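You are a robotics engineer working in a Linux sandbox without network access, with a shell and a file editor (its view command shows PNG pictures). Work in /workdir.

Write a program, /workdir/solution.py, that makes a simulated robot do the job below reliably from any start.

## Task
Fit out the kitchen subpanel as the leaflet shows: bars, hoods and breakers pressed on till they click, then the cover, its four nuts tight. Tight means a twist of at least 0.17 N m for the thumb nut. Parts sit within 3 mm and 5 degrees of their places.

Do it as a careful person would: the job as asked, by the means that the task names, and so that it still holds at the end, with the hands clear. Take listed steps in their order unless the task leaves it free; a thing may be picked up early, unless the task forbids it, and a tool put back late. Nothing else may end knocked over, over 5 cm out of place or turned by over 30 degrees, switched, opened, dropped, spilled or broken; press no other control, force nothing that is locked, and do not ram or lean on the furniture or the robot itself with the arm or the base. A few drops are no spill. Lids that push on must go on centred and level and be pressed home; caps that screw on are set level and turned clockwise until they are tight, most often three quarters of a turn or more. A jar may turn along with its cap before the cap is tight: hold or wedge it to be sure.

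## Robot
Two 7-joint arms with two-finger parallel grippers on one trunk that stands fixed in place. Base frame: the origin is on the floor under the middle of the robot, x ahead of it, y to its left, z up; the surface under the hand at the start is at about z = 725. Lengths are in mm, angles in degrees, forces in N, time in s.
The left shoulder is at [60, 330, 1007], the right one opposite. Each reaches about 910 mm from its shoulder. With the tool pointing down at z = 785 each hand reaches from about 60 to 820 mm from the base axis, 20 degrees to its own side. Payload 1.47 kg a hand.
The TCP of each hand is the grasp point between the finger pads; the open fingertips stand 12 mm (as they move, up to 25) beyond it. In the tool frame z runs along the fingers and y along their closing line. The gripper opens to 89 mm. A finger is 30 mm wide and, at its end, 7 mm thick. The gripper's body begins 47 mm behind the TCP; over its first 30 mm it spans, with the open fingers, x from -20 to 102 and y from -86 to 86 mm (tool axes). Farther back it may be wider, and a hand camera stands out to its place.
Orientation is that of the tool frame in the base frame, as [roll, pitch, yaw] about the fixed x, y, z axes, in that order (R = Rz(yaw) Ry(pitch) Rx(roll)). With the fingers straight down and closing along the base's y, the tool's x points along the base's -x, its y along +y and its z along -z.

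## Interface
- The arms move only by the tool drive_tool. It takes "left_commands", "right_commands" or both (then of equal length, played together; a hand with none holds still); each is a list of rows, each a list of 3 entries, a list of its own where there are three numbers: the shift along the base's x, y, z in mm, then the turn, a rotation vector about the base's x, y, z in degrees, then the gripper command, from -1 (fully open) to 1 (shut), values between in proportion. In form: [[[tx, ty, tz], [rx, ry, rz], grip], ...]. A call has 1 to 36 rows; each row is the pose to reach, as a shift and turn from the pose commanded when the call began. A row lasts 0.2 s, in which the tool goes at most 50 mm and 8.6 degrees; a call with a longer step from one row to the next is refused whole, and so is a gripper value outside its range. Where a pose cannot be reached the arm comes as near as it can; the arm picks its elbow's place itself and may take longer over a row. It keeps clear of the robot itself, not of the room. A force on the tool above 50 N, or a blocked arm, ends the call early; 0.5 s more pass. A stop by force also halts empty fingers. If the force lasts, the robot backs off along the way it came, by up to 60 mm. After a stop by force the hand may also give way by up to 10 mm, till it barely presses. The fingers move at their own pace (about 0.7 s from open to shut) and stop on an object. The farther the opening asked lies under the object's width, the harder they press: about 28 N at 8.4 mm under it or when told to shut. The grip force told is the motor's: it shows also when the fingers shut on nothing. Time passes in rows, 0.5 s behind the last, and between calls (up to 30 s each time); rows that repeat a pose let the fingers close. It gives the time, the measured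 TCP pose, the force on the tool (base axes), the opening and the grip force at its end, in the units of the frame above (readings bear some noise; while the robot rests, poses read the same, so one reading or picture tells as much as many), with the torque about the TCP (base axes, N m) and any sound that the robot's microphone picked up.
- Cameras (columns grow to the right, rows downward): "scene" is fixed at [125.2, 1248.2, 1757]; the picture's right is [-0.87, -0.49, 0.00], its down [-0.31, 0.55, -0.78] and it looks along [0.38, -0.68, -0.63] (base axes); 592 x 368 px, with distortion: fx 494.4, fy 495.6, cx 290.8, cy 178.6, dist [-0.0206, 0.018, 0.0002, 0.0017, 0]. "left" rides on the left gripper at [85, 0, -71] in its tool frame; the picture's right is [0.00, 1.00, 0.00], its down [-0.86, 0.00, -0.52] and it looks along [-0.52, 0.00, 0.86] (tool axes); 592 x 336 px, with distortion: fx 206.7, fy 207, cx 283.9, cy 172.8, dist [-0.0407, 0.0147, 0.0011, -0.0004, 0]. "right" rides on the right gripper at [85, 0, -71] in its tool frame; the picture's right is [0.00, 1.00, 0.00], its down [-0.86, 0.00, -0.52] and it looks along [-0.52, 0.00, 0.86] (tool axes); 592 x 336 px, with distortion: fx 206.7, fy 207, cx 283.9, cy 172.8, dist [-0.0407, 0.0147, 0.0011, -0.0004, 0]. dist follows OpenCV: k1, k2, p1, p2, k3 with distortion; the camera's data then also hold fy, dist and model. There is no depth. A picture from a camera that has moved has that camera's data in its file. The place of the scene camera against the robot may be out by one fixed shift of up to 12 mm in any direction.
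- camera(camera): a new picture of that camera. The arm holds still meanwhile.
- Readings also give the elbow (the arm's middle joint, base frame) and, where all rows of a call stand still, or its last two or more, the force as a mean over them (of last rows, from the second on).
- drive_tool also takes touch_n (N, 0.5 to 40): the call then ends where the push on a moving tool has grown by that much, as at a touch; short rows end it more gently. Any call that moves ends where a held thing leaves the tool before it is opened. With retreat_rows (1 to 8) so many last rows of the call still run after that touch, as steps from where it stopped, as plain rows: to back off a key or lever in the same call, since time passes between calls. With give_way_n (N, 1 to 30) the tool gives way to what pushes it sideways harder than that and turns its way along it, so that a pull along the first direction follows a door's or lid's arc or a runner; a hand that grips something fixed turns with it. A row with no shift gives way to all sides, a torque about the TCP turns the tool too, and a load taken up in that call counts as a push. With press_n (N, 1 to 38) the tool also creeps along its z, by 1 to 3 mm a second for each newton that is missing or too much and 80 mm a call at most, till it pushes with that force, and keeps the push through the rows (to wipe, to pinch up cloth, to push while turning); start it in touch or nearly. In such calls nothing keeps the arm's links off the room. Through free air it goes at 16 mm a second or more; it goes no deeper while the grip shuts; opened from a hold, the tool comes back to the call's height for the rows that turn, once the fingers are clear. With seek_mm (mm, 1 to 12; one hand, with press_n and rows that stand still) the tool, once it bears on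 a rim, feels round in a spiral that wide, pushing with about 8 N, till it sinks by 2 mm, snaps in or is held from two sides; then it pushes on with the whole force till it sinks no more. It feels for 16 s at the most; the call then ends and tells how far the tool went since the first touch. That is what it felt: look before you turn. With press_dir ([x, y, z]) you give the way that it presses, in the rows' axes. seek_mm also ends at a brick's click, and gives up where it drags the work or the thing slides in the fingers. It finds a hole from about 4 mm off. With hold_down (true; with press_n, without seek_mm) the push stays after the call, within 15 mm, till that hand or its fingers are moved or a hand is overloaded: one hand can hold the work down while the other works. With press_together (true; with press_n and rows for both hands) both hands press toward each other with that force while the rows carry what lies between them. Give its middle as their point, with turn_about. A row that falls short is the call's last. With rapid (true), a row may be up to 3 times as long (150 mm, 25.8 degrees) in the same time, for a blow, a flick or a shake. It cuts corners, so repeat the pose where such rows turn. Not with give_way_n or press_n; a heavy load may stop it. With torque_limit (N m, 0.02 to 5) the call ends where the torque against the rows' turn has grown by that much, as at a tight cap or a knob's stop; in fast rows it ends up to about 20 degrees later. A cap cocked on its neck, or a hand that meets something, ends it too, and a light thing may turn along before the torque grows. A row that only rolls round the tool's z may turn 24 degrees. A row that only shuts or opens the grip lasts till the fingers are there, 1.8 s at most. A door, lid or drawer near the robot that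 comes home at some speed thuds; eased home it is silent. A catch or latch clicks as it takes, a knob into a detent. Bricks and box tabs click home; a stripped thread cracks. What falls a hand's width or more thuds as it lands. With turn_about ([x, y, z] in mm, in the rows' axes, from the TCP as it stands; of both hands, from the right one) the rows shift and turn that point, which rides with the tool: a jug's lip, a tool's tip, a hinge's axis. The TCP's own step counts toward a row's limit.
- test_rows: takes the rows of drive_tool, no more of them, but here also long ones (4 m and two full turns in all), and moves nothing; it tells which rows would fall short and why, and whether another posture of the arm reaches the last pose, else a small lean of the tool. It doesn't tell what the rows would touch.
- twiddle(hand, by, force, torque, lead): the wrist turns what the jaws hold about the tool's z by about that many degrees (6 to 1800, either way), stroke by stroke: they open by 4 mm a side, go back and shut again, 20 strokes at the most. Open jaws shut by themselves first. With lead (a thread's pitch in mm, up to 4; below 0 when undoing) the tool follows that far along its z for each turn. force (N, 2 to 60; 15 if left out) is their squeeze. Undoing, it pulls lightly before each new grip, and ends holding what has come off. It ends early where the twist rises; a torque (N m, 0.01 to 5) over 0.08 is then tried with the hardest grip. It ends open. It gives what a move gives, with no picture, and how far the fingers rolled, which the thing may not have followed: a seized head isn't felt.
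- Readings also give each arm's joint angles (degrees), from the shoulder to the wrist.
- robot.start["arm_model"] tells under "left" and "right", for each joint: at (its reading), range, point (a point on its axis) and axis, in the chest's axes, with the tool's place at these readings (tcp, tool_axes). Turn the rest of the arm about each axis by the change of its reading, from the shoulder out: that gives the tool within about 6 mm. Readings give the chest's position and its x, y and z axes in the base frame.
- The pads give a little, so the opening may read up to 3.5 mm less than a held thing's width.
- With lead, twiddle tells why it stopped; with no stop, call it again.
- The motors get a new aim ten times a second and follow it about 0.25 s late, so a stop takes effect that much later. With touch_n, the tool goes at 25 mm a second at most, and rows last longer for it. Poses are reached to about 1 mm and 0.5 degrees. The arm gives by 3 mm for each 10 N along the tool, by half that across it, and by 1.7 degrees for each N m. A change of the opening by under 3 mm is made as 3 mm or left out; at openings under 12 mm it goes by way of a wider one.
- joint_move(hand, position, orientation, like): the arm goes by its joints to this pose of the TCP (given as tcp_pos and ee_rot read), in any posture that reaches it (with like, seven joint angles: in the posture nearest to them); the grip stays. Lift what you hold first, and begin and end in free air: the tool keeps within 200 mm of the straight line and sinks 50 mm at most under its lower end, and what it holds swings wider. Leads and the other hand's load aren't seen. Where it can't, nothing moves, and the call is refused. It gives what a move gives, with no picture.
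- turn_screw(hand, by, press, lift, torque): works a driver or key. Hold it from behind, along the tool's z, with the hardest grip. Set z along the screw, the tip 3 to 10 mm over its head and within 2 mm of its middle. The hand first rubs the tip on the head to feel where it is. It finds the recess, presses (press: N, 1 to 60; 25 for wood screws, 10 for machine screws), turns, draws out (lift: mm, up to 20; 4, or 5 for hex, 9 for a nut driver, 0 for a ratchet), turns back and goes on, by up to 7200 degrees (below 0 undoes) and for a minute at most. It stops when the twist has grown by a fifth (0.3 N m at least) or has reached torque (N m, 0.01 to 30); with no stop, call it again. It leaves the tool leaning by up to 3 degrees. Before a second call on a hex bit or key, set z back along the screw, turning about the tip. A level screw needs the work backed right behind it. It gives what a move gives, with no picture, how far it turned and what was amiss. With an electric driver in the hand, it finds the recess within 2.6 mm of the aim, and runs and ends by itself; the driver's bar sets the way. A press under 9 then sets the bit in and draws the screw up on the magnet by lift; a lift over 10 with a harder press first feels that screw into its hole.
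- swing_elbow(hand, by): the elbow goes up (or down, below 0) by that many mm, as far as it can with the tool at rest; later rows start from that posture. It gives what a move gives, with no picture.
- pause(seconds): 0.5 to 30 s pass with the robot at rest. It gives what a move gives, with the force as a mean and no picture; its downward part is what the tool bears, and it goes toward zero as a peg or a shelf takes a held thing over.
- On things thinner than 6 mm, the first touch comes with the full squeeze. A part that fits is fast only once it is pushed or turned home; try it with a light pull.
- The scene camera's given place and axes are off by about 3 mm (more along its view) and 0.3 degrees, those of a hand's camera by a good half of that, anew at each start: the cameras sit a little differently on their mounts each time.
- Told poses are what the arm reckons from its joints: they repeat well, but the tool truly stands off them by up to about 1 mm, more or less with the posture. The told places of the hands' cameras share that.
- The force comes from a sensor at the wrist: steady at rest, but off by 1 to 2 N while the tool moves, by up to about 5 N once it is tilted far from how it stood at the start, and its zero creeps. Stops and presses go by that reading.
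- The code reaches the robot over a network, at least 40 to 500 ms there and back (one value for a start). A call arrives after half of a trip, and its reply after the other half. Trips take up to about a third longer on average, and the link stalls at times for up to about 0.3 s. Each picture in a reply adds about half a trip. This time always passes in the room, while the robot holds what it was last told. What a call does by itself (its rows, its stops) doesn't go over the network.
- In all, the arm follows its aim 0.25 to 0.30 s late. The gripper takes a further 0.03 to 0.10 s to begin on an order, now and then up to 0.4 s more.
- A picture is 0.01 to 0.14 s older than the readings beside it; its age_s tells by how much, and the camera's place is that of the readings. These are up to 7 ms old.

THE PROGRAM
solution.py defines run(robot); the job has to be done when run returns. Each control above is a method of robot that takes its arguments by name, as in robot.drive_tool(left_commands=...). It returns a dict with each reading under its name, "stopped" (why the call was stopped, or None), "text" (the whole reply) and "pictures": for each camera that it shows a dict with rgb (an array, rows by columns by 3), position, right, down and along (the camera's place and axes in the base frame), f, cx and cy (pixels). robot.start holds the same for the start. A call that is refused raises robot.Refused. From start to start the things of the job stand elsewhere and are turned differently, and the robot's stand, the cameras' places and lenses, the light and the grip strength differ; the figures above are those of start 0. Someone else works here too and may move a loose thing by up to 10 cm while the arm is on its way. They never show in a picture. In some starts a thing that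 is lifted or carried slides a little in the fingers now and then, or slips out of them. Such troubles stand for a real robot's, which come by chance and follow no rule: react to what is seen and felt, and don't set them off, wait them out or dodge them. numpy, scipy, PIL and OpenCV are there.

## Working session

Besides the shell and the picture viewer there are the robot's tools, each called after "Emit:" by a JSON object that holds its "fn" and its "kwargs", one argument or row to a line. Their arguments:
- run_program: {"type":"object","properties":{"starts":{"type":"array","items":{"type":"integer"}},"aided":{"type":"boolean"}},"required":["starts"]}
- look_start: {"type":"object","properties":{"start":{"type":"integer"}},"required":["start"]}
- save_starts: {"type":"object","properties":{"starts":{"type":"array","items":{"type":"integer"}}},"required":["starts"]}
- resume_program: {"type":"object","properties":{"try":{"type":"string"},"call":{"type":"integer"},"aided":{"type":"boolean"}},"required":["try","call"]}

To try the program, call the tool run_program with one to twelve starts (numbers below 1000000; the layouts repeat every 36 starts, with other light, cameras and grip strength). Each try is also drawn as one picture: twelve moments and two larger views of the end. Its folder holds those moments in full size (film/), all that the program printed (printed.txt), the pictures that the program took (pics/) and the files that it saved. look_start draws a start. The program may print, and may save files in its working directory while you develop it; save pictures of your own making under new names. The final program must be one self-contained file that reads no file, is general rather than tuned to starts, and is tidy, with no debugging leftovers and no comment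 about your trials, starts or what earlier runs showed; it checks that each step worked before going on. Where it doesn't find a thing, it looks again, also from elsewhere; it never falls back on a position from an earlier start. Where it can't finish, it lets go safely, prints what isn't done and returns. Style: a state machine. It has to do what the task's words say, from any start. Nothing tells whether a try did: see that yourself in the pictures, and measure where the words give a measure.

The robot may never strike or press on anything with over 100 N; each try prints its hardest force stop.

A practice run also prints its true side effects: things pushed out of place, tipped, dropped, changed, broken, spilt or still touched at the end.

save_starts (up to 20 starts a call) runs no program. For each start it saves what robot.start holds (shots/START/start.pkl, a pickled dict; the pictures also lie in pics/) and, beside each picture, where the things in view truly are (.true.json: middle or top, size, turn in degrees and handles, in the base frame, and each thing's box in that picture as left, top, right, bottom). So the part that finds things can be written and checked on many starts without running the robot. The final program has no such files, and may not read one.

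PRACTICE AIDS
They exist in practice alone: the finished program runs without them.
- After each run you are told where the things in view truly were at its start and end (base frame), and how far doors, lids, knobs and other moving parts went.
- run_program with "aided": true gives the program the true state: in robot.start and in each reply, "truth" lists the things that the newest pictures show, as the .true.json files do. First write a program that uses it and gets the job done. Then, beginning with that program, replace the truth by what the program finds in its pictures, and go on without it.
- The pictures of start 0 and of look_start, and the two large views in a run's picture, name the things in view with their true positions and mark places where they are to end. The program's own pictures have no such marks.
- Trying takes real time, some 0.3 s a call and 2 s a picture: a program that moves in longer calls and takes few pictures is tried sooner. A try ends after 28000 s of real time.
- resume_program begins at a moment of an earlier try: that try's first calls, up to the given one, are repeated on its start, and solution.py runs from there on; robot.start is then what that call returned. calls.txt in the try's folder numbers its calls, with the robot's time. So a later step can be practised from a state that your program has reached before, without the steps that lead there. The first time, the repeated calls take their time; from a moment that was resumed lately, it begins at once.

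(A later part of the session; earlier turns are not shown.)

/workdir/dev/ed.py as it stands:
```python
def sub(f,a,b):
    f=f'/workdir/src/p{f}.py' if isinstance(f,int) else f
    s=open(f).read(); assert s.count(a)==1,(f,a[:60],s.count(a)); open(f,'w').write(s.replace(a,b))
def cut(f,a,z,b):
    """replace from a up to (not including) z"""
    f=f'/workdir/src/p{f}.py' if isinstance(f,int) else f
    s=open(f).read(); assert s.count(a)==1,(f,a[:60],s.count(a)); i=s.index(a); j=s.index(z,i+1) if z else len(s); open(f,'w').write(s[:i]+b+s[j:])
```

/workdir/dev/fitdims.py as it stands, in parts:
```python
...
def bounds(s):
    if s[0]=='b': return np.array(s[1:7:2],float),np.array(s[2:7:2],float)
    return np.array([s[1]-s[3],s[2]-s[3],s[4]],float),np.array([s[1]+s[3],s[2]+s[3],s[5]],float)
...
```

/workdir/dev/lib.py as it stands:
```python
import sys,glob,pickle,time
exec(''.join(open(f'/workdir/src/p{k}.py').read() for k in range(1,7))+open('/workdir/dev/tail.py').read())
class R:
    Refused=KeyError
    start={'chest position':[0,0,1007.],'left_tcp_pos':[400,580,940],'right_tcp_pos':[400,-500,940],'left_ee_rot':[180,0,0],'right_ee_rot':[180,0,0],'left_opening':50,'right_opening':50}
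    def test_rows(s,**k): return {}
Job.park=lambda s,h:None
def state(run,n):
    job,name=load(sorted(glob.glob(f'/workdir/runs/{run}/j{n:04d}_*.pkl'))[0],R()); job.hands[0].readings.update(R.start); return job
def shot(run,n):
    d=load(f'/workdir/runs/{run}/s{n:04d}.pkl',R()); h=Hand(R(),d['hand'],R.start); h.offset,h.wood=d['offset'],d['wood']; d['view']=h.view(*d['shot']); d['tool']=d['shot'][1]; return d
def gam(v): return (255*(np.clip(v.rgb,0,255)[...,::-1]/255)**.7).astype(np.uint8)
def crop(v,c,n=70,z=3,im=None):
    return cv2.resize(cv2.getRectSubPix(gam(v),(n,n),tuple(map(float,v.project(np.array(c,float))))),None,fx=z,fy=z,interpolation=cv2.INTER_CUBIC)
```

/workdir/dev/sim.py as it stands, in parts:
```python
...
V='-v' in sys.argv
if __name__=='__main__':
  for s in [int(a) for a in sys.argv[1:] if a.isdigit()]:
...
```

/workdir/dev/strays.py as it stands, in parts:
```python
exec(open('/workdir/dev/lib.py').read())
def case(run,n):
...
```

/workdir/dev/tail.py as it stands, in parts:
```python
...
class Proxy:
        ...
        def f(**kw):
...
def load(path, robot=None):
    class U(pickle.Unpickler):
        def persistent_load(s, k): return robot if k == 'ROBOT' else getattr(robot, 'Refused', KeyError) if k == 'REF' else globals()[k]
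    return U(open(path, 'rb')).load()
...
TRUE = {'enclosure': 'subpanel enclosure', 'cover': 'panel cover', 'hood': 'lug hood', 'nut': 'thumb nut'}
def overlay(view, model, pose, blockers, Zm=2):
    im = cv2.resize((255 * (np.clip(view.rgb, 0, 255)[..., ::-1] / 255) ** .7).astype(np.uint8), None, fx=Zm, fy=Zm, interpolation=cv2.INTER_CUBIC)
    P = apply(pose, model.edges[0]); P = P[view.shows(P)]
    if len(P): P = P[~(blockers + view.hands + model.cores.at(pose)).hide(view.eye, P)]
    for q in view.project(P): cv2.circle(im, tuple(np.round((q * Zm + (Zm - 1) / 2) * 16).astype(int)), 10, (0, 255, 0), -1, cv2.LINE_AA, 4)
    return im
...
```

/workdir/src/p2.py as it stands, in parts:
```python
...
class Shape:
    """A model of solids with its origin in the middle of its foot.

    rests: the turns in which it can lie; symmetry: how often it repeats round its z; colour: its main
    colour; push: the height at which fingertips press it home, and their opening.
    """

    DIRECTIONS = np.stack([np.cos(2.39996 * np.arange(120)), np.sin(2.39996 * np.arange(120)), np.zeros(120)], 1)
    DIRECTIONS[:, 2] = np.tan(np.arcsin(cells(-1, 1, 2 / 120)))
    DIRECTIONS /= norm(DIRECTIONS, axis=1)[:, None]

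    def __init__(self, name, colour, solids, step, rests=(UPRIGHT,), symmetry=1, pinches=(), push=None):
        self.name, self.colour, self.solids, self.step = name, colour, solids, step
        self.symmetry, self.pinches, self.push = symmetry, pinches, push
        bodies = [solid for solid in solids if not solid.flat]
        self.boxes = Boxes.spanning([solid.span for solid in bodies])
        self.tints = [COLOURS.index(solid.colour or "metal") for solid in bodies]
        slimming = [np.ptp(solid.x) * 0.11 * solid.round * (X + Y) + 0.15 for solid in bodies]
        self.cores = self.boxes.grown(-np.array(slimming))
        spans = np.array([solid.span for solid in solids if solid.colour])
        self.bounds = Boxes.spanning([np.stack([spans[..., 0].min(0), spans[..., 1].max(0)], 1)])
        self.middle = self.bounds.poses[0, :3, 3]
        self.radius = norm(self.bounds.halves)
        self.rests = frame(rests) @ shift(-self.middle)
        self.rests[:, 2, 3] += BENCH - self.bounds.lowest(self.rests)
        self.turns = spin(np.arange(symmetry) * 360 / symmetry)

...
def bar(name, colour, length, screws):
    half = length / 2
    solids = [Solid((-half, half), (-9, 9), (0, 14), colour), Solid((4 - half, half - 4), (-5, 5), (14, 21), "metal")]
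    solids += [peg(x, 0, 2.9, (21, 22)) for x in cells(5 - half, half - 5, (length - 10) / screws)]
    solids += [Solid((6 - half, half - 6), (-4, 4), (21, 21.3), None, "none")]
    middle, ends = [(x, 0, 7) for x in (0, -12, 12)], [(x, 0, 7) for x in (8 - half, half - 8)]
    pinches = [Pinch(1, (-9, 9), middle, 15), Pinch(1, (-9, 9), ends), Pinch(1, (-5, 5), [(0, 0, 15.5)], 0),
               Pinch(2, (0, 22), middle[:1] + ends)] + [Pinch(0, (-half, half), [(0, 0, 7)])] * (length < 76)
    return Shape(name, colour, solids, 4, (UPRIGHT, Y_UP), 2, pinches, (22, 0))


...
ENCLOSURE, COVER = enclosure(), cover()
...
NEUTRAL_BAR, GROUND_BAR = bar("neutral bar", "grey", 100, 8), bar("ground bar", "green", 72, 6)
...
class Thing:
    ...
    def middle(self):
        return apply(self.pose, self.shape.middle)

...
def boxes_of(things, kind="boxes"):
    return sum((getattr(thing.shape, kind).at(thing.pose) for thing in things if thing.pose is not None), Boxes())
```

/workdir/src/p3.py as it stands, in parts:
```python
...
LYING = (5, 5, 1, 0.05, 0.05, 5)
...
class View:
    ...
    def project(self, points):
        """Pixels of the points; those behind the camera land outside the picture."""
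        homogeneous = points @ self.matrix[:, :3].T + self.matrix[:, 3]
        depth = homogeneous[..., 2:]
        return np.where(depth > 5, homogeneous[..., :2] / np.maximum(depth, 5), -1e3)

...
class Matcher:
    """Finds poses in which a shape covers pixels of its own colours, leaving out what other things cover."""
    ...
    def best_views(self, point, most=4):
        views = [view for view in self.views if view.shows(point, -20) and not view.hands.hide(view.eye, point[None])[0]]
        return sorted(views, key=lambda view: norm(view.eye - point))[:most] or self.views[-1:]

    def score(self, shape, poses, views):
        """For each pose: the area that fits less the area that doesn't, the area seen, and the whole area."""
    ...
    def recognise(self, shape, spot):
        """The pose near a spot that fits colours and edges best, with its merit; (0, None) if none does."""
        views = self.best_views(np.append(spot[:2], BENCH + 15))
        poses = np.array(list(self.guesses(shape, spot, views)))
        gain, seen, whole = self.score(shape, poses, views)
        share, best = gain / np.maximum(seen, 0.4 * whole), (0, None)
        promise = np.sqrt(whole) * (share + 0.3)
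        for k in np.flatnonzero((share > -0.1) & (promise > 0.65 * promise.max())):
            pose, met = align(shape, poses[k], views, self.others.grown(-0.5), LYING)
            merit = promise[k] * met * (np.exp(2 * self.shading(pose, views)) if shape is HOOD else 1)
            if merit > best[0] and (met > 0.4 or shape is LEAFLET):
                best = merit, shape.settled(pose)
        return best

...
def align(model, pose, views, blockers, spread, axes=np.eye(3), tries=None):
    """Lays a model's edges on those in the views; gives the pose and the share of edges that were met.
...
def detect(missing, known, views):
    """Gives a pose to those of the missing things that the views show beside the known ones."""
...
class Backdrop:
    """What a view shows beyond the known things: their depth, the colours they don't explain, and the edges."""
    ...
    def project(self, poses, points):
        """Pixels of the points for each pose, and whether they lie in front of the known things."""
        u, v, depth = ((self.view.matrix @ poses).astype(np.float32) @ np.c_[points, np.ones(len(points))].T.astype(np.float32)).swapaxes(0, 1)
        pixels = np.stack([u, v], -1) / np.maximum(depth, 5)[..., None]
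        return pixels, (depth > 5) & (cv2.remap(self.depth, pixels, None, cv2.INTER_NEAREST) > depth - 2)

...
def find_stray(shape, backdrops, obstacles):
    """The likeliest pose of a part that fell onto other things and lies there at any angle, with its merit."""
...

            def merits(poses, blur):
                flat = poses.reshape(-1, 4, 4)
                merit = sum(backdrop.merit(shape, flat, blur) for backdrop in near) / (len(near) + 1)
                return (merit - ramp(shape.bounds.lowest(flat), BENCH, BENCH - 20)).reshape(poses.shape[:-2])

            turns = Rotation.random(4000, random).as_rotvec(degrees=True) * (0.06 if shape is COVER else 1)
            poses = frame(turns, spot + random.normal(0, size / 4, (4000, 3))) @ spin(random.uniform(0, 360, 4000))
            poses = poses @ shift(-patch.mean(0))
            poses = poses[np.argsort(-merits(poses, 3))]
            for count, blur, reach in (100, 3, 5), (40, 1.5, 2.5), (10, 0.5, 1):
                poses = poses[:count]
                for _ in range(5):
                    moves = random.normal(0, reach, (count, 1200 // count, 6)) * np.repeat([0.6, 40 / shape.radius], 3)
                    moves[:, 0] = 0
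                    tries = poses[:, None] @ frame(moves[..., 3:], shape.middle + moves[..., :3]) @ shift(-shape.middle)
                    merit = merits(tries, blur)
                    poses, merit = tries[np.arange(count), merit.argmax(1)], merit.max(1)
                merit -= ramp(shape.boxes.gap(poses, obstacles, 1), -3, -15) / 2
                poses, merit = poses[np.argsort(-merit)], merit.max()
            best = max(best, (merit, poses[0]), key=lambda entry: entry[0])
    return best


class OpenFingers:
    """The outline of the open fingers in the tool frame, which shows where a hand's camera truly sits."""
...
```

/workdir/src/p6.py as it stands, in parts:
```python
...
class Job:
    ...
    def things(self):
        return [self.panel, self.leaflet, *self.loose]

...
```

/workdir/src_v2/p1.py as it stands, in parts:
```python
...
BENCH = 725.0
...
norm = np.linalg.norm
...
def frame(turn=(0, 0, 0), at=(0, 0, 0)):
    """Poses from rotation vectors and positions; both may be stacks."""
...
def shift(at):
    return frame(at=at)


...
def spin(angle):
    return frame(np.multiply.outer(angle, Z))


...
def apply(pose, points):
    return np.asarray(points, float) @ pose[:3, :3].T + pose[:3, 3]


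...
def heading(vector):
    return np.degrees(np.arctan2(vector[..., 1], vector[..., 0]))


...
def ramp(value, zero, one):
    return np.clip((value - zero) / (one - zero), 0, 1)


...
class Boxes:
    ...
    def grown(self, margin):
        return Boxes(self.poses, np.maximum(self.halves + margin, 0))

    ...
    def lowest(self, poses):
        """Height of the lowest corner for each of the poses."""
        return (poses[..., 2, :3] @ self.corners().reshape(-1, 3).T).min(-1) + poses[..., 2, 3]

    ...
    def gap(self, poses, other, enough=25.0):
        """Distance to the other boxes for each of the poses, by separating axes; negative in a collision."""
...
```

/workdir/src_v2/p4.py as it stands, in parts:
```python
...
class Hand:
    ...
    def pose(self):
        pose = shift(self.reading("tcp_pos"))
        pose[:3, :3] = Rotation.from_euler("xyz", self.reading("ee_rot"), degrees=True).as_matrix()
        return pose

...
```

```bash
cd /workdir && grep -E "^\[\(" runs/020_start15/log.txt | sed -E 's/\.0//g; s/\[array.*//' | tr -d "' " | sed -E 's/\((single|double|groundf|leaflet|cover)[^)]*\),//g' | cut -c1-330 | sed -n '4,8p'; echo; grep -E "^\[\(" runs/020_start14/log.txt | sed -E 's/\.0//g; s/\[array.*//' | tr -d "' " | sed -E 's/\((single|double|groundf|leaflet)[^)]*\),//g' | cut -c1-330 | sed -n '1,4p';  grep -E "^(PLAN|strays|!!|   stray)" runs/020_start14/log.txt | sed -E 's/ +/ /g' | cut -c1-200 | head -14; grep -E "^(PLAN|strays|!!)" runs/020_start12/log.txt | sed -E 's/ +/ /g' | cut -c1-150 | head -24
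```

```text
[(enclosur,[738,163,758]),(neutral,[616,-85,734]),(groundb,[553,211,736]),(hood,[517,-1,736]),(hood,[694,377,734]),(nut,[515,69,733]),(nut,[480,403,733]),(nut,[551,361,733]),(nut,[556,-164,733])]
[(enclosur,[739,163,758]),(neutral,[616,-85,734]),(groundb,[554,211,735]),(hood,[478,0,734]),(nut,[515,69,733]),(nut,[556,-164,733]),(nut,[551,361,733]),(nut,[479,403,733])]
[(enclosur,[738,163,757]),(neutral,[616,-85,734]),(groundb,[554,211,735]),(hood,None),(nut,[550,362,733]),(nut,[514,70,733]),(nut,[479,403,733]),(nut,[556,-164,733])]
[(enclosur,[739,163,757]),(neutral,[616,-85,734]),(groundb,[553,211,736]),(hood,[980,-481,734]),(nut,[515,69,733]),(nut,[556,-164,733]),(nut,[550,361,733]),(nut,[479,403,733])]
[(enclosur,[738,163,758]),(neutral,[616,-85,734]),(groundb,[553,211,736]),(hood,None),(nut,[551,361,733]),(nut,[555,-164,733]),(nut,[514,70,733]),(nut,[479,402,733])]

[(enclosur,[685,221,758]),(neutral,[473,-21,734]),(groundb,[532,325,734]),(hood,[459,-104,734]),(hood,[463,321,734]),(cover,[606,601,739]),(nut,[449,433,733]),(nut,[499,210,733]),(nut,[644,-169,733]),(nut,[499,420,733])]
[(enclosur,[646,258,758]),(neutral,None),(groundb,[475,-208,734]),(hood,[459,-104,734]),(hood,[463,321,734]),(cover,None),(nut,[448,433,733]),(nut,[499,420,733]),(nut,[644,-169,733]),(nut,None)]
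[(enclosur,[646,258,758]),(neutral,None),(groundb,[475,-207,734]),(hood,[459,-104,734]),(hood,[463,321,734]),(cover,None),(nut,[448,433,733]),(nut,[499,420,733]),(nut,[643,-168,733]),(nut,[643,-169,733])]
[(enclosur,[646,258,758]),(neutral,None),(groundb,[475,-207,734]),(hood,[459,-104,734]),(hood,[463,321,734]),(cover,None),(nut,[448,433,733]),(nut,[499,420,733]),(nut,[644,-169,733]),(nut,[974,-421,737])]
PLAN ground bar left cost 8.9 w72 at [535.9 324.2 747.9] tilt 0 up [0. 1. 0.] -> None [ 472.8 -211.7 747.9] tilt 0 up [0. 1. 0.]
PLAN enclosure left cost 0.9 w3 at [581.9 226.8 796.5] tilt 0 up [0. 0. 1.] -> None [541.9 276.8 796.5] tilt 0 up [0. 0. 1.]
PLAN cover left cost 1.7 w14 at [604.4 612. 756. ] tilt 0 up [0. 0. 1.] -> (0, 0, 63.5) [657.4 257.8 819.5] tilt 0 up [0. 0. 1.]
!! Setback in insert: DROP cover [ 39.7 -50.3 0. ]
 stray neutral bar merit 1.38 [665.7 223.4 786.2] err [194.7 243.4 52.2]
 stray single breaker merit 0.13 [606.2 225. 797.1] err [122.2 96. 60.1]
 stray cover merit 0.43 [597.9 235.7 801.8] err [ 3.9 11.7 -0.2]
 stray nut merit 0.52 [521.8 204. 743.4] err [22.8 -6. 10.4]
 stray neutral bar merit 1.43 [516.2 196.9 794.6] err [ 45.2 216.9 60.6]
 stray single breaker merit 0.28 [565.9 253.5 801.8] err [ 81.9 124.5 64.8]
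 stray cover merit 0.82 [596.5 236.3 803. ] err [ 2.5 12.3 1. ]
 stray nut merit 0.59 [514.2 206.9 743.2] err [15.2 -3.1 10.2]
strays [('neutral bar', array([ 73.1, -123.8, 69.6]), array([516.2, 196.9, 794.6]), array([ 0. , 0.1, -1. ])), ('cover', array([ 26.6, -47.6, 78. ]), array([596.5, 236.3, 803. ]), array([0., 0., 1.]))
PLAN neutral bar left cost 14.5 w20 at [515.6 197.1 821.1] tilt 0 up [ 0. 0.1 -1. ] -> None [566.6 544.8 763.8] tilt 0 up [ 0. 0.1 -1. ]
PLAN neutral bar left cost 3.8 w0 at [520.5 20.2 767.3] tilt 0 up [0. 1. 0.] -> None [482.2 -19.3 767.3] tilt 0 up [0. 1. 0.]
PLAN neutral bar right cost 11.7 w22 at [482.3 -61.4 755. ] tilt 0 up [0. 1. 0.] -> HO [520. -7.4 862.6] g2 [-12. 0. 32.] (-55, 53, 34) [715.7 163.9 7
!! Setback in insert: DROP neutral bar [-69.8 75.9 0. ]
strays [('neutral bar', array([-74.7, 88.2, 14.5]), array([750.4, 195.5, 739.5]), array([-0. , -0.1, -1. ]))] missing 0
PLAN neutral bar left cost 12.4 w0 at [744.1 195.5 775.2] tilt 15 up [-0. -0.1 -1. ] -> None [745.3 200.3 775.2] tilt 15 up [-0. -0.1 -1. ]
strays [('neutral bar', array([-75.8, 88.6, 20. ]), array([750.9, 196.4, 745. ]), array([-0.1, 0.1, -1. ]))] missing 0
PLAN neutral bar left cost 20.7 w0 at [744.6 196.4 786.6] tilt 15 up [-0.1 0.1 -1. ] -> None [731.2 143. 786.6] tilt 15 up [-0.1 0.1 -1. ]
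strays [('neutral bar', array([-75.2, 88. , 15.5]), array([749.3, 195.8, 740.5]), array([-0. , -0.1, -1. ]))] missing 0
PLAN neutral bar left cost 14.6 w0 at [743. 195.8 776.4] tilt 15 up [-0. -0.1 -1. ] -> None [742.9 200.8 776.4] tilt 15 up [-0. -0.1 -1. ]
strays [('neutral bar', array([-76.1, 90.2, 14.6]), array([751.5, 196.8, 739.6]), array([-0. , 0.1, -1. ]))] missing 0
PLAN neutral bar left cost 20.0 w0 at [741.2 200.6 774.5] tilt 15 up [-0. 0.1 -1. ] -> None [742.5 195.8 774.5] tilt 15 up [-0. 0.1 -1. ]
strays [('neutral bar', array([-74.3, 89.6, 21.7]), array([750.9, 194.9, 746.7]), array([ 0.2, -0.1, -1. ]))] missing 0
PLAN neutral bar left cost 18.5 w0 at [740.6 198.6 789.7] tilt 15 up [ 0.2 -0.1 -1. ] -> None [741.8 203.5 789.7] tilt 15 up [ 0.2 -0.1 -1. ]
!! Setback in drag: the fingertips missed the neutral bar
strays [('neutral bar', array([-74.8, 90.2, 16. ]), array([751.6, 195.6, 741. ]), array([-0. , 0.1, -1. ]))] missing 0
PLAN neutral bar left cost 21.2 w0 at [738.8 186. 772.9] tilt 21 up [-0. 0.1 -1. ] -> None [740.1 181.2 772.9] tilt 21 up [-0. 0.1 -1. ]
strays [('neutral bar', array([-74.2, 90.2, 15.3]), array([751.8, 195. , 740.3]), array([ 0., 0., -1.]))] missing 0
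PLAN neutral bar left cost 21.5 w0 at [741.4 191.2 775.4] tilt 15 up [ 0. 0. -1.] -> None [742.8 186.4 775.4] tilt 15 up [ 0. 0. -1.]
strays [('neutral bar', array([-72.3, 91.1, 15.2]), array([752.4, 193. , 740.2]), array([-0., 0., -1.]))] missing 0
PLAN neutral bar left cost 24.3 w0 at [739.4 185.6 773.3] tilt 15 up [-0. 0. -1.] -> None [739.4 190.6 773.3] tilt 15 up [-0. 0. -1.]
strays [('neutral bar', array([-73.5, 92. , 14.7]), array([753.3, 194.3, 739.7]), array([ 0., -0., -1.]))] missing 0
PLAN neutral bar left cost 24.6 w0 at [738.9 190.4 773.1] tilt 15 up [ 0. -0. -1.] -> None [740.1 195.3 773.1] tilt 15 up [ 0. -0. -1.]
strays [('neutral bar', array([-73.6, 92.6, 15.6]), array([753.8, 194.1, 740.6]), array([ 0., 0., -1.]))] missing 0
PLAN neutral bar left cost 24.9 w0 at [737.9 196. 773. ] tilt 21 up [ 0. 0. -1.] -> None [738.5 161. 773. ] tilt 21 up [ 0. 0. -1.]
```

View /workdir/runs/020_start14/film.png

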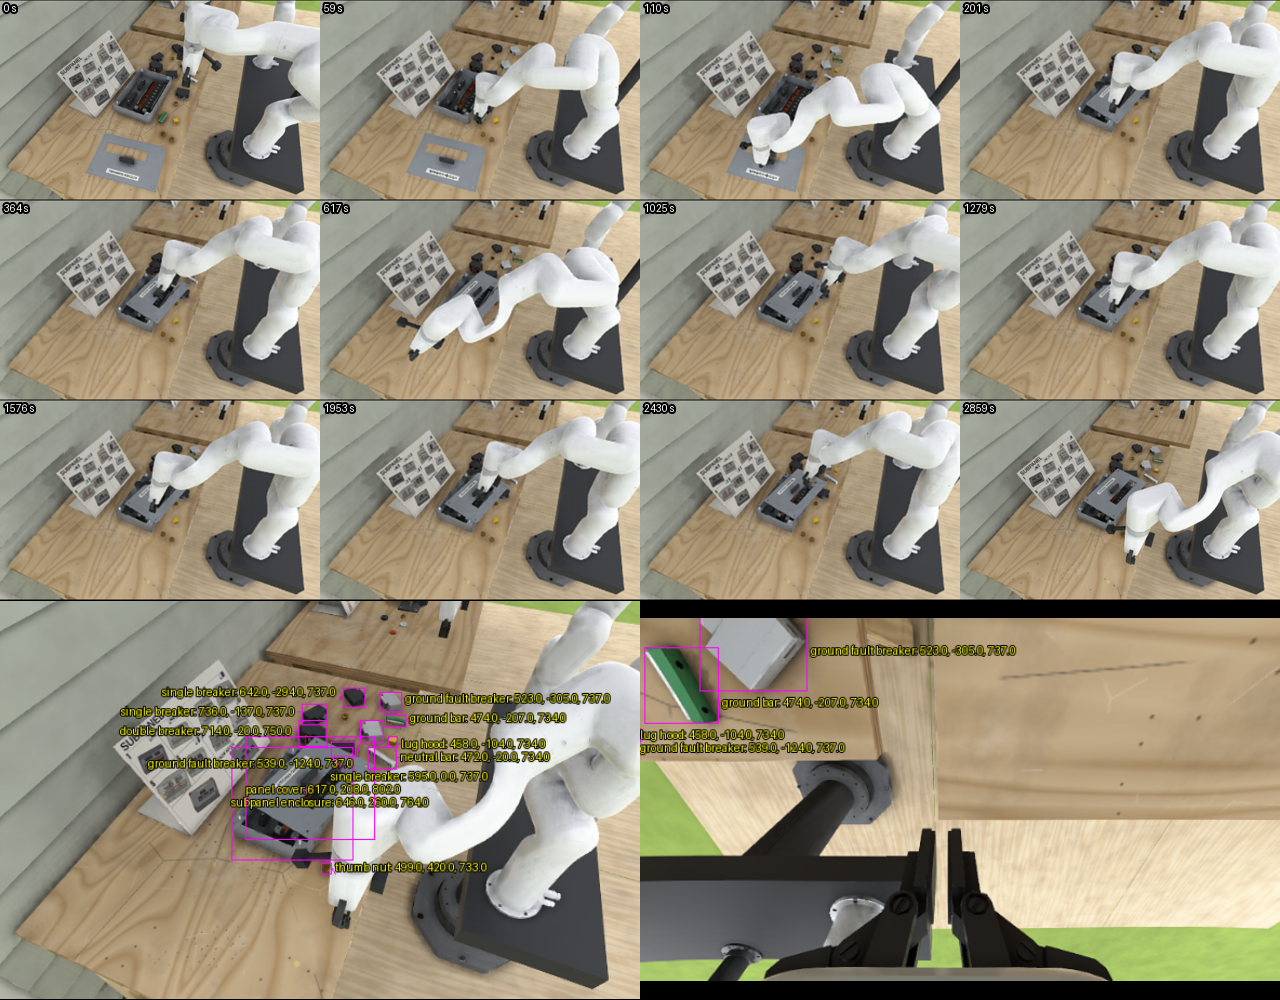

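```bash
cd /workdir && cat > dev/tsv.py <<'EOF'
"""Replays the surveys of a run: python3 dev/tsv.py RUN k1 k2 .. (k-th survey)"""
exec(open('/workdir/dev/lib.py').read())
def survey_shots(run,k):
    js=sorted(glob.glob(f'/workdir/runs/{run}/j*.pkl')); ns=[int(f.split('/')[-1][1:5]) for f in js]
    a=[n for f,n in zip(js,ns) if 'survey' in f][k]; b=min([n for n in ns if n>a]+[9999])
    job=load(f'/workdir/runs/{run}/j{a:04d}_survey.pkl',R())[0]
    return job,[shot(run,n) for n in sorted(int(f[-8:-4]) for f in glob.glob(f'/workdir/runs/{run}/s[0-9]*.pkl')) if a<n<=b]
if __name__=='__main__':
  run=sys.argv[1]
  for k in map(int,sys.argv[2:]):
    job,D=survey_shots(run,k); V=[d['view'] for d in D]; T=[t for d in D for t in d['truth'] or []]
    earlier=[replace(t) for t in job.things if t.pose is not None]
    for t in job.things: t.pose=None
    detect(job.things,[],V,*([earlier] if 'earlier' in detect.__code__.co_varnames else [])); out=[]
    for t in job.things[2:]:
        if t.pose is None: out.append(f'[{t.shape.name} none]'); continue
        m=Matcher(V,boxes_of([o for o in job.things if o is not t])); vs=m.best_views(t.middle)
        g,seen,whole=m.score(t.shape,t.pose[None],vs)[:,0]; met=align(t.shape,t.pose,vs,m.others.grown(-.5),LYING)[1]
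        ok=any(x['name']==TRUE.get(t.shape.name,t.shape.name) and norm(t.middle-x['centre'])<9 for x in T)
        out.append(f"{t.shape.name[:3]}{'' if ok else ' FALSE'+str(t.middle.round())} {g/max(seen,.4*whole)*10:.0f}/{seen/whole*10:.0f}/{met*10:.0f}")
    print(run,k,len(V),' | '.join(out),flush=True)
EOF
export OMP_NUM_THREADS=1 OPENBLAS_NUM_THREADS=1; (python3 dev/tsv.py 020_start15 3 6 7 10 17 > /tmp/a 2>&1 & python3 dev/tsv.py 020_start14 1 2 3 > /tmp/b 2>&1;  python3 dev/tsv.py 020_start17 1 2 >> /tmp/b 2>&1; wait); cat /tmp/a /tmp/b
```

```text
020_start15 3 10 neu 9/10/6 | gro 4/10/6 | hoo 8/10/7 | hoo 8/9/6 | dou 9/10/8 | gro 8/8/8 | gro 8/8/7 | sin 9/10/8 | sin 9/9/8 | sin 9/7/7 | sin 9/10/6 | cov 10/8/9 | nut 8/10/6 | nut 8/10/6 | nut 9/10/5 | nut FALSE[ 556. -164.  733.] 8/9/6
020_start15 6 10 neu 9/10/6 | gro 4/10/6 | hoo FALSE[ 980. -481.  734.] -0/1/7 | dou 9/10/8 | gro 8/8/8 | gro 8/8/7 | sin 9/10/8 | sin 9/9/8 | sin 9/7/7 | sin 9/10/7 | cov 10/8/9 | nut 8/10/6 | nut FALSE[ 556. -164.  733.] 8/9/6 | nut 9/10/5 | nut 8/10/5
020_start15 7 17 neu 9/10/8 | gro 4/10/7 | [hood none] | dou 9/10/8 | gro 9/10/8 | gro 9/10/8 | sin 9/10/9 | sin 10/10/8 | sin 8/8/8 | sin 9/8/7 | cov 10/9/9 | nut 9/10/7 | nut FALSE[ 555. -164.  733.] 9/9/7 | nut 9/10/6 | nut 8/10/6
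020_start15 10 17 neu 9/10/8 | gro 4/10/7 | [hood none] | dou 9/10/8 | gro 8/10/8 | gro 9/10/8 | sin 9/10/8 | sin 10/10/8 | sin 8/8/8 | sin 9/8/7 | cov 10/9/9 | nut 9/10/7 | nut 8/10/7 | nut 8/10/7 | nut FALSE[ 555. -164.  733.] 9/9/7
020_start15 17 17 neu 10/10/8 | gro 4/10/7 | [hood none] | dou 9/10/8 | gro 9/10/8 | gro 9/10/8 | sin 9/10/8 | sin 9/9/8 | sin 9/10/8 | sin 9/8/8 | cov 10/9/9 | nut 9/10/6 | nut FALSE[ 555. -164.  733.] 9/9/7 | nut 8/10/7 | nut 8/10/6
020_start14 1 17 neu 9/10/6 | gro 9/9/8 | hoo 8/10/8 | hoo 8/10/8 | dou 9/9/7 | gro 8/10/7 | gro 8/9/7 | sin 9/10/8 | sin 9/10/8 | sin 9/10/7 | [single breaker none] | [cover none] | nut 9/10/7 | nut 9/8/6 | nut 8/9/6 | [nut none]
020_start14 2 17 neu 9/10/6 | gro 9/9/8 | hoo 8/10/8 | hoo 8/10/7 | dou 9/9/7 | gro 8/10/8 | gro 8/9/7 | sin 9/10/8 | sin 9/10/8 | sin 9/10/7 | [single breaker none] | [cover none] | nut 9/10/7 | nut 9/8/6 | nut -0/0/5 | nut -0/0/6
020_start14 3 17 neu 9/9/7 | gro 9/9/8 | hoo 9/10/8 | hoo 8/10/8 | dou 9/9/7 | gro 8/10/7 | gro 8/9/7 | sin 9/10/8 | sin 9/10/7 | sin 9/10/7 | [single breaker none] | [cover none] | nut 9/10/8 | nut 9/8/7 | nut 8/9/6 | nut FALSE[ 974. -421.  737.] -1/4/7
020_start17 1 17 neu 8/8/7 | gro 3/9/6 | hoo 8/8/8 | hoo 8/10/8 | [double breaker none] | gro 9/10/8 | gro 8/10/8 | sin 10/10/8 | sin 10/10/8 | sin 9/9/8 | sin 9/10/6 | cov 10/9/9 | nut 8/10/7 | nut 8/10/6 | nut 8/10/6 | nut FALSE[ 484. -165.  733.] 9/10/6
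020_start17 2 10 neu 9/9/5 | gro 4/9/6 | hoo 8/10/8 | hoo 8/9/8 | dou 8/10/7 | gro 9/9/7 | gro 7/8/7 | sin 9/8/8 | sin 9/9/7 | sin 9/10/6 | sin 9/9/6 | cov 10/9/9 | nut 8/10/8 | nut 8/8/6 | nut 8/10/6 | nut FALSE[ 483. -165.  733.] 8/9/6
```

```bash
cd /workdir && grep -E "^\[\(" runs/020_start15/log.txt | sed -E 's/\.0//g; s/\[array.*//' | tr -d "' " | sed -E 's/\((single|double|groundf|leaflet|cover|enclosur|neutral|groundb)[^)]*\),//g' | cut -c1-200 | cat -n | sed -n '8,22p'; export OMP_NUM_THREADS=1 OPENBLAS_NUM_THREADS=1; python3 dev/tsv.py 020_start15 8 11 | sed -E 's/\| (sin|gro|dou)[^|]*//g'
```

```text
     8	[(hood,None),(nut,[551,361,733]),(nut,[555,-164,733]),(nut,[514,70,733]),(nut,[479,402,733])]
     9	[(hood,[480,401,734]),(nut,[555,-164,733]),(nut,[550,361,733]),(nut,[514,69,733]),(nut,[967,-465,733])]
    10	[(hood,None),(nut,[550,361,733]),(nut,[514,70,733]),(nut,[479,403,733]),(nut,[555,-164,733])]
    11	[(hood,None),(nut,[550,361,733]),(nut,[514,69,733]),(nut,[479,403,733]),(nut,[555,-164,733])]
    12	[(hood,None),(nut,[551,361,733]),(nut,[556,-164,733]),(nut,[514,69,733]),(nut,[479,403,733])]
    13	[(hood,[480,402,734]),(nut,[555,-164,733]),(nut,[550,361,733]),(nut,[514,70,733]),(nut,None)]
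    14	[(hood,None),(nut,[550,361,733]),(nut,[556,-164,733]),(nut,[514,69,733]),(nut,[479,403,733])]
    15	[(hood,None),(nut,[550,361,733]),(nut,[556,-164,733]),(nut,[479,403,733]),(nut,[514,70,733])]
    16	[(hood,None),(nut,[514,69,733]),(nut,[550,361,733]),(nut,[555,-164,733]),(nut,[479,403,733])]
    17	[(hood,[979,-479,736]),(nut,[515,69,733]),(nut,[550,361,733]),(nut,[556,-164,733]),(nut,[480,403,733])]
    18	[(hood,None),(nut,[550,361,733]),(nut,[555,-164,733]),(nut,[514,69,733]),(nut,[479,403,733])]
    19	[(hood,None),(nut,[551,361,733]),(nut,[556,-164,733]),(nut,[514,70,733]),(nut,[479,403,733])]
    20	[(hood,[479,402,734]),(nut,[550,361,733]),(nut,[555,-164,733]),(nut,[514,70,733]),(nut,None)]
    21	[(hood,[551,363,736]),(nut,[555,-164,733]),(nut,[514,70,733]),(nut,[479,403,733]),(nut,[954,-464,737])]
    22	[(hood,[480,402,735]),(nut,[555,-164,733]),(nut,[473,183,733]),(nut,[514,69,733]),(nut,[966,-462,737])]
020_start15 8 17 neu 9/10/8 | hoo FALSE[480. 401. 734.] -1/10/4 | cov 10/9/9 | nut FALSE[ 555. -164.  733.] 9/9/7 | nut 9/10/6 | nut 8/10/6 | nut FALSE[ 967. -465.  733.] -1/5/5
020_start15 11 17 neu 10/10/8 | [hood none] | cov 10/9/9 | nut 9/10/6 | nut FALSE[ 556. -164.  733.] 9/9/7 | nut 9/10/6 | nut 8/10/6
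```

```bash
cd /workdir && cat > /tmp/e.py <<'EOF'
from ed import *
sub(2,'''    rests: the turns in which it can lie; symmetry: how often it repeats round its z; colour: its main
    colour; push: the height at which fingertips press it home, and their opening.
''','''    rests: the turns in which it can lie; symmetry: how often it repeats round its z; colour: its main
    colour; push: the height at which fingertips press it home, and their opening; match: the share
    of its area that has to show the right colour.
''')
sub(2,'''symmetry=1, pinches=(), push=None):''','''symmetry=1, pinches=(), push=None, match=0.65):''')
sub(2,'self.symmetry, self.pinches, self.push = symmetry, pinches, push','self.symmetry, self.pinches, self.push, self.match = symmetry, pinches, push, match')
sub(2,'2, pinches, (22, 0))','2, pinches, (22, 0), 0.45)')
cut(3,'        share, best = gain /','        for k in np.flatnonzero','''        share, best = (gain + seen) / 2 / np.maximum(seen, 0.4 * whole), (0, None)
        promise = np.sqrt(whole) * (share - 0.35)
''')
sub(3,'(share > -0.1) &','(share > shape.match) &')
EOF
PYTHONPATH=dev python3 /tmp/e.py
cat > dev/tse.py <<'EOF'
"""Replays the searches of a run: python3 dev/tse.py RUN shape k1 k2 .."""
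exec(open('/workdir/dev/lib.py').read())
run=sys.argv[1]; shape=globals()[sys.argv[2]]; ims=[]
for k in map(int,sys.argv[3:]):
    f=sorted(glob.glob(f'/workdir/runs/{run}/j*_search.pkl'))[k]; a=int(f.split('/')[-1][1:5]); job=load(f,R())[0]
    D=[shot(run,n) for n in [n for n in sorted(int(f[-8:-4]) for f in glob.glob(f'/workdir/runs/{run}/s[0-9]*.pkl')) if n>a][:6]]
    V=[d['view'] for d in D]; T=[t for d in D for t in d['truth'] or [] if t['name']==TRUE.get(shape.name,shape.name)]
    known=[t for t in job.things if t.pose is not None]; t0=time.time()
    merit,pose=find_stray(shape,[Backdrop(v,known) for v in V],boxes_of(known))
    c=apply(pose,shape.middle); t=min(T,key=lambda t:norm(c-t['centre']))
    print(run,k,f'merit {merit:.2f} {time.time()-t0:.0f}s',c-t['centre'],'up',pose[2,:3].round(2).tolist(),f"yaw {heading(pose[:3,0]):.0f} true",t['yaw'],t['tilt'],flush=True)
    v=min(V,key=lambda v:norm(v.project(c)-(296,130))); im=overlay(v,shape,pose,boxes_of(known,'cores'))
    ims.append(cv2.resize(im,(600,340)) if shape is COVER else cv2.getRectSubPix(im,(300,340),tuple(map(float,v.project(c)*2))))
cv2.imwrite(f'/workdir/v/{sys.argv[2]}.png',np.hstack(ims[:4]))
EOF
export OMP_NUM_THREADS=1 OPENBLAS_NUM_THREADS=1; (python3 dev/tse.py 020_start12 NEUTRAL_BAR 0 1 4 5 8 > /tmp/a 2>&1 & python3 dev/tse.py 020_start14 COVER 0 3 6 12 > /tmp/b 2>&1; wait); cat /tmp/a /tmp/b; python3 -c "
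import cv2,numpy as np
a=cv2.imread('/workdir/v/NEUTRAL_BAR.png'); b=cv2.imread('/workdir/v/COVER.png'); cv2.imwrite('/workdir/v/a.png',np.vstack([a,b[:,:1200]]))"
```

```text
Traceback (most recent call last):
  File "/workdir/dev/tse.py", line 10, in <module>
    c=apply(pose,shape.middle); t=min(T,key=lambda t:norm(c-t['centre']))
                                  ~~~^^^^^^^^^^^^^^^^^^^^^^^^^^^^^^^^^^^^
ValueError: min() iterable argument is empty
020_start14 0 merit 0.53 7s [ 8.8 33.1 10.8] up [0.04, 0.09, 1.0] yaw -104 true -105.0 0
020_start14 3 merit 0.63 6s [10.1 33.4  9. ] up [0.04, 0.06, 1.0] yaw -104 true -105.0 0
020_start14 6 merit 0.59 6s [ 2.1  8.5 -4. ] up [0.06, -0.05, 1.0] yaw -104 true -105.0 0
020_start14 12 merit 0.84 6s [ 1.3  0.4 -1. ] up [0.05, -0.07, 1.0] yaw -105 true -106.0 0[ WARN:0@0.008] global loadsave.cpp:275 findDecoder imread_('/workdir/v/NEUTRAL_BAR.png'): can't open/read file: check file path/integrity
Traceback (most recent call last):
  File "<string>", line 3, in <module>
    a=cv2.imread('/workdir/v/NEUTRAL_BAR.png'); b=cv2.imread('/workdir/v/COVER.png'); cv2.imwrite('/workdir/v/a.png',np.vstack([a,b[:,:1200]]))
                                                                                                                     ~~~~~~~~~^^^^^^^^^^^^^^^^
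ValueError: all the input arrays must have same number of dimensions, but the array at index 0 has 2 dimension(s) and the array at index 1 has 3 dimension(s)
```

View /workdir/v/a.png

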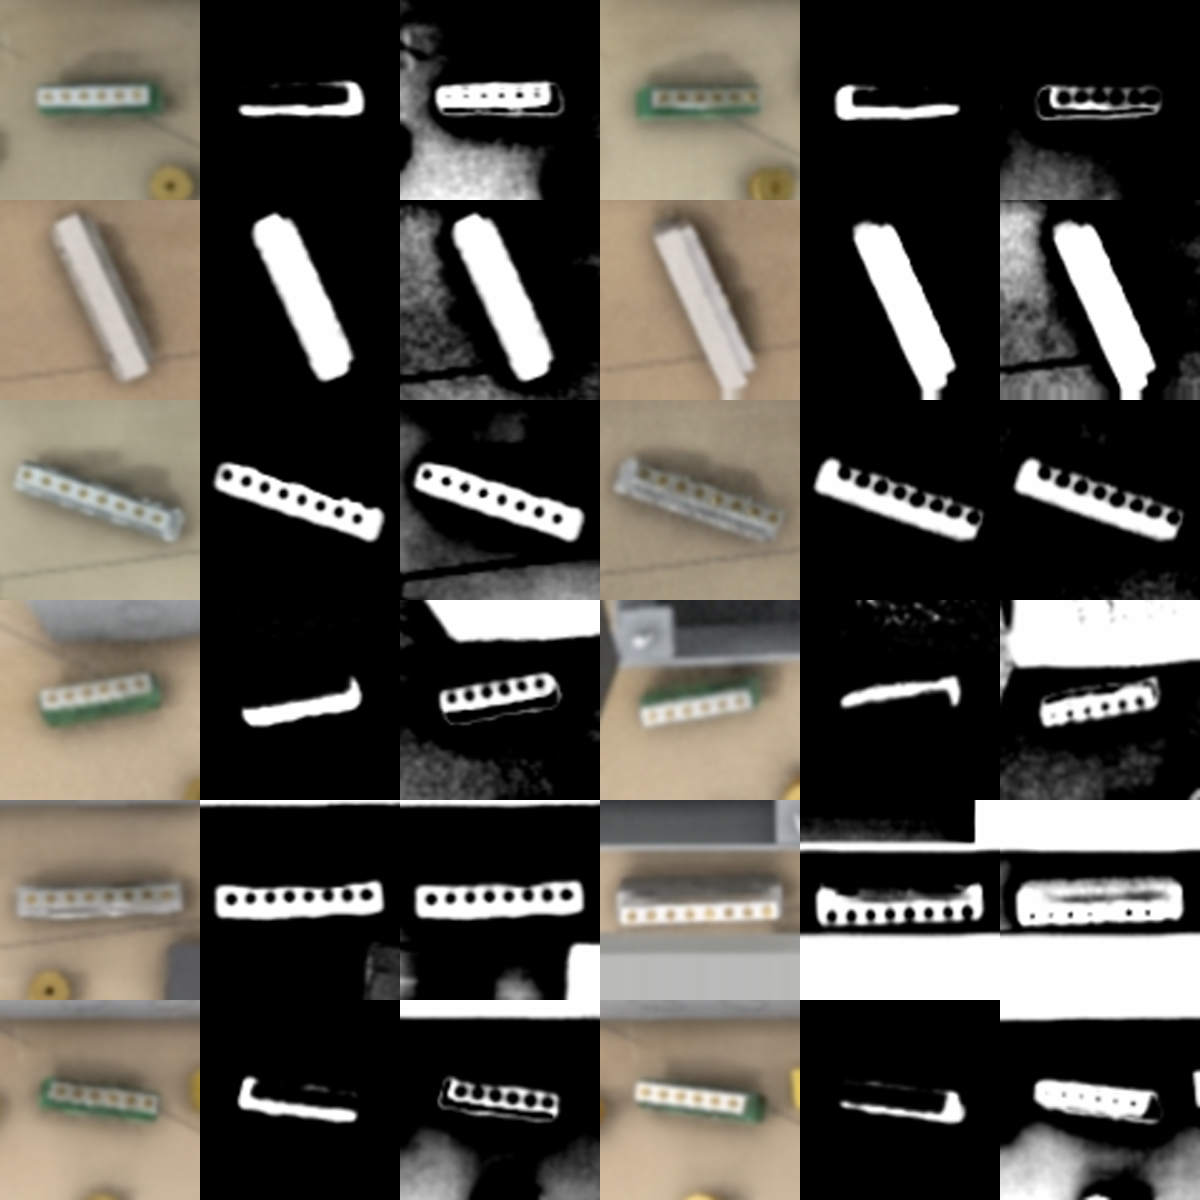

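```bash
cd /workdir && cat > /tmp/e.py <<'EOF'
from ed import *
cut(3,'''            def merits(poses, blur):''','''            best = max(best''','''            def merits(poses, blur):
                flat = poses.reshape(-1, 4, 4)
                merit = sum(backdrop.merit(shape, flat, blur) for backdrop in near) / (len(near) + 1)
                merit -= ramp(shape.bounds.lowest(flat), BENCH, BENCH - 20)
                if blur < 1:
                    merit -= ramp(shape.boxes.gap(flat, obstacles, 1), 0, -15) + ((flat[:, 2] @ [*shape.middle, 1]) - spot[2]) / 60
                return merit.reshape(poses.shape[:-2])

            turns = Rotation.random(4000, random).as_rotvec(degrees=True) * (0.06 if shape is COVER else 1)
            poses = frame(turns, spot + random.normal(0, size / 4, (4000, 3))) @ spin(random.uniform(0, 360, 4000))
            poses = poses @ shift(-patch.mean(0))
            poses = poses[np.argsort(-merits(poses, 3))]
            stages = [(60, 3, 20), (20, 3, 10)] * (shape is COVER) + [(100, 3, 5), (40, 1.5, 2.5), (10, 0.5, 1.5), (3, 0.5, 0.8)]
            for count, blur, reach in stages:
                poses = poses[:count]
                for _ in range(5):
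                    moves = random.normal(0, reach, (len(poses), 1200 // len(poses), 6)) * np.repeat([0.6, 40 / shape.radius], 3)
                    moves[:, 0] = 0
                    tries = poses[:, None] @ frame(moves[..., 3:], shape.middle + moves[..., :3]) @ shift(-shape.middle)
                    merit = merits(tries, blur)
                    poses, merit = tries[np.arange(len(poses)), merit.argmax(1)], merit.max(1)
                merit -= ramp(shape.boxes.gap(poses, obstacles, 1), -3, -15) / 2
                poses, merit = poses[np.argsort(-merit)], merit.max()
''')
sub('dev/tse.py',"t=min(T,key=lambda t:norm(c-t['centre']))","t=min(T or [dict(centre=[0,0,0],yaw=0,tilt=0)],key=lambda t:norm(c-t['centre']))")
EOF
PYTHONPATH=dev python3 /tmp/e.py
export OMP_NUM_THREADS=1 OPENBLAS_NUM_THREADS=1; (python3 dev/tse.py 020_start12 NEUTRAL_BAR 0 1 4 5 8 > /tmp/a 2>&1 & python3 dev/tse.py 020_start14 COVER 0 3 6 12 > /tmp/b 2>&1; wait); cat /tmp/a /tmp/b; python3 -c "
import cv2,numpy as np
a=cv2.imread('/workdir/v/NEUTRAL_BAR.png'); b=cv2.imread('/workdir/v/COVER.png'); cv2.imwrite('/workdir/v/a.png',np.vstack([a,b[:,:1200]]))"
```

```text
020_start12 0 merit 2.21 11s [751.1 195.2 740.1] up [0.0, -0.07, -1.0] yaw -92 true 0 0
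020_start12 1 merit 2.22 11s [751.  195.6 740.1] up [0.01, -0.08, -1.0] yaw -93 true 0 0
020_start12 4 merit 2.17 11s [750.8 195.1 740.4] up [-0.02, -0.05, -1.0] yaw 88 true 0 0
020_start12 5 merit 1.94 11s [751.1 195.9 745.3] up [-0.13, 0.09, -0.99] yaw 88 true 0 0
020_start12 8 merit 2.00 9s [ 0.1  1.5 -0.3] up [0.0, -0.02, -1.0] yaw -89 true 90.0 180
020_start14 0 merit 1.34 15s [-0.3  0.2  1.1] up [-0.0, 0.0, 1.0] yaw -105 true -105.0 0
020_start14 3 merit 1.37 14s [-0.2 -0.2  1. ] up [-0.0, 0.0, 1.0] yaw -105 true -105.0 0
020_start14 6 merit 1.30 15s [ 0.1 -0.3  1.2] up [0.0, -0.0, 1.0] yaw -105 true -105.0 0
020_start14 12 merit 1.15 13s [0.  0.  1.4] up [0.0, 0.0, 1.0] yaw -106 true -106.0 0
```

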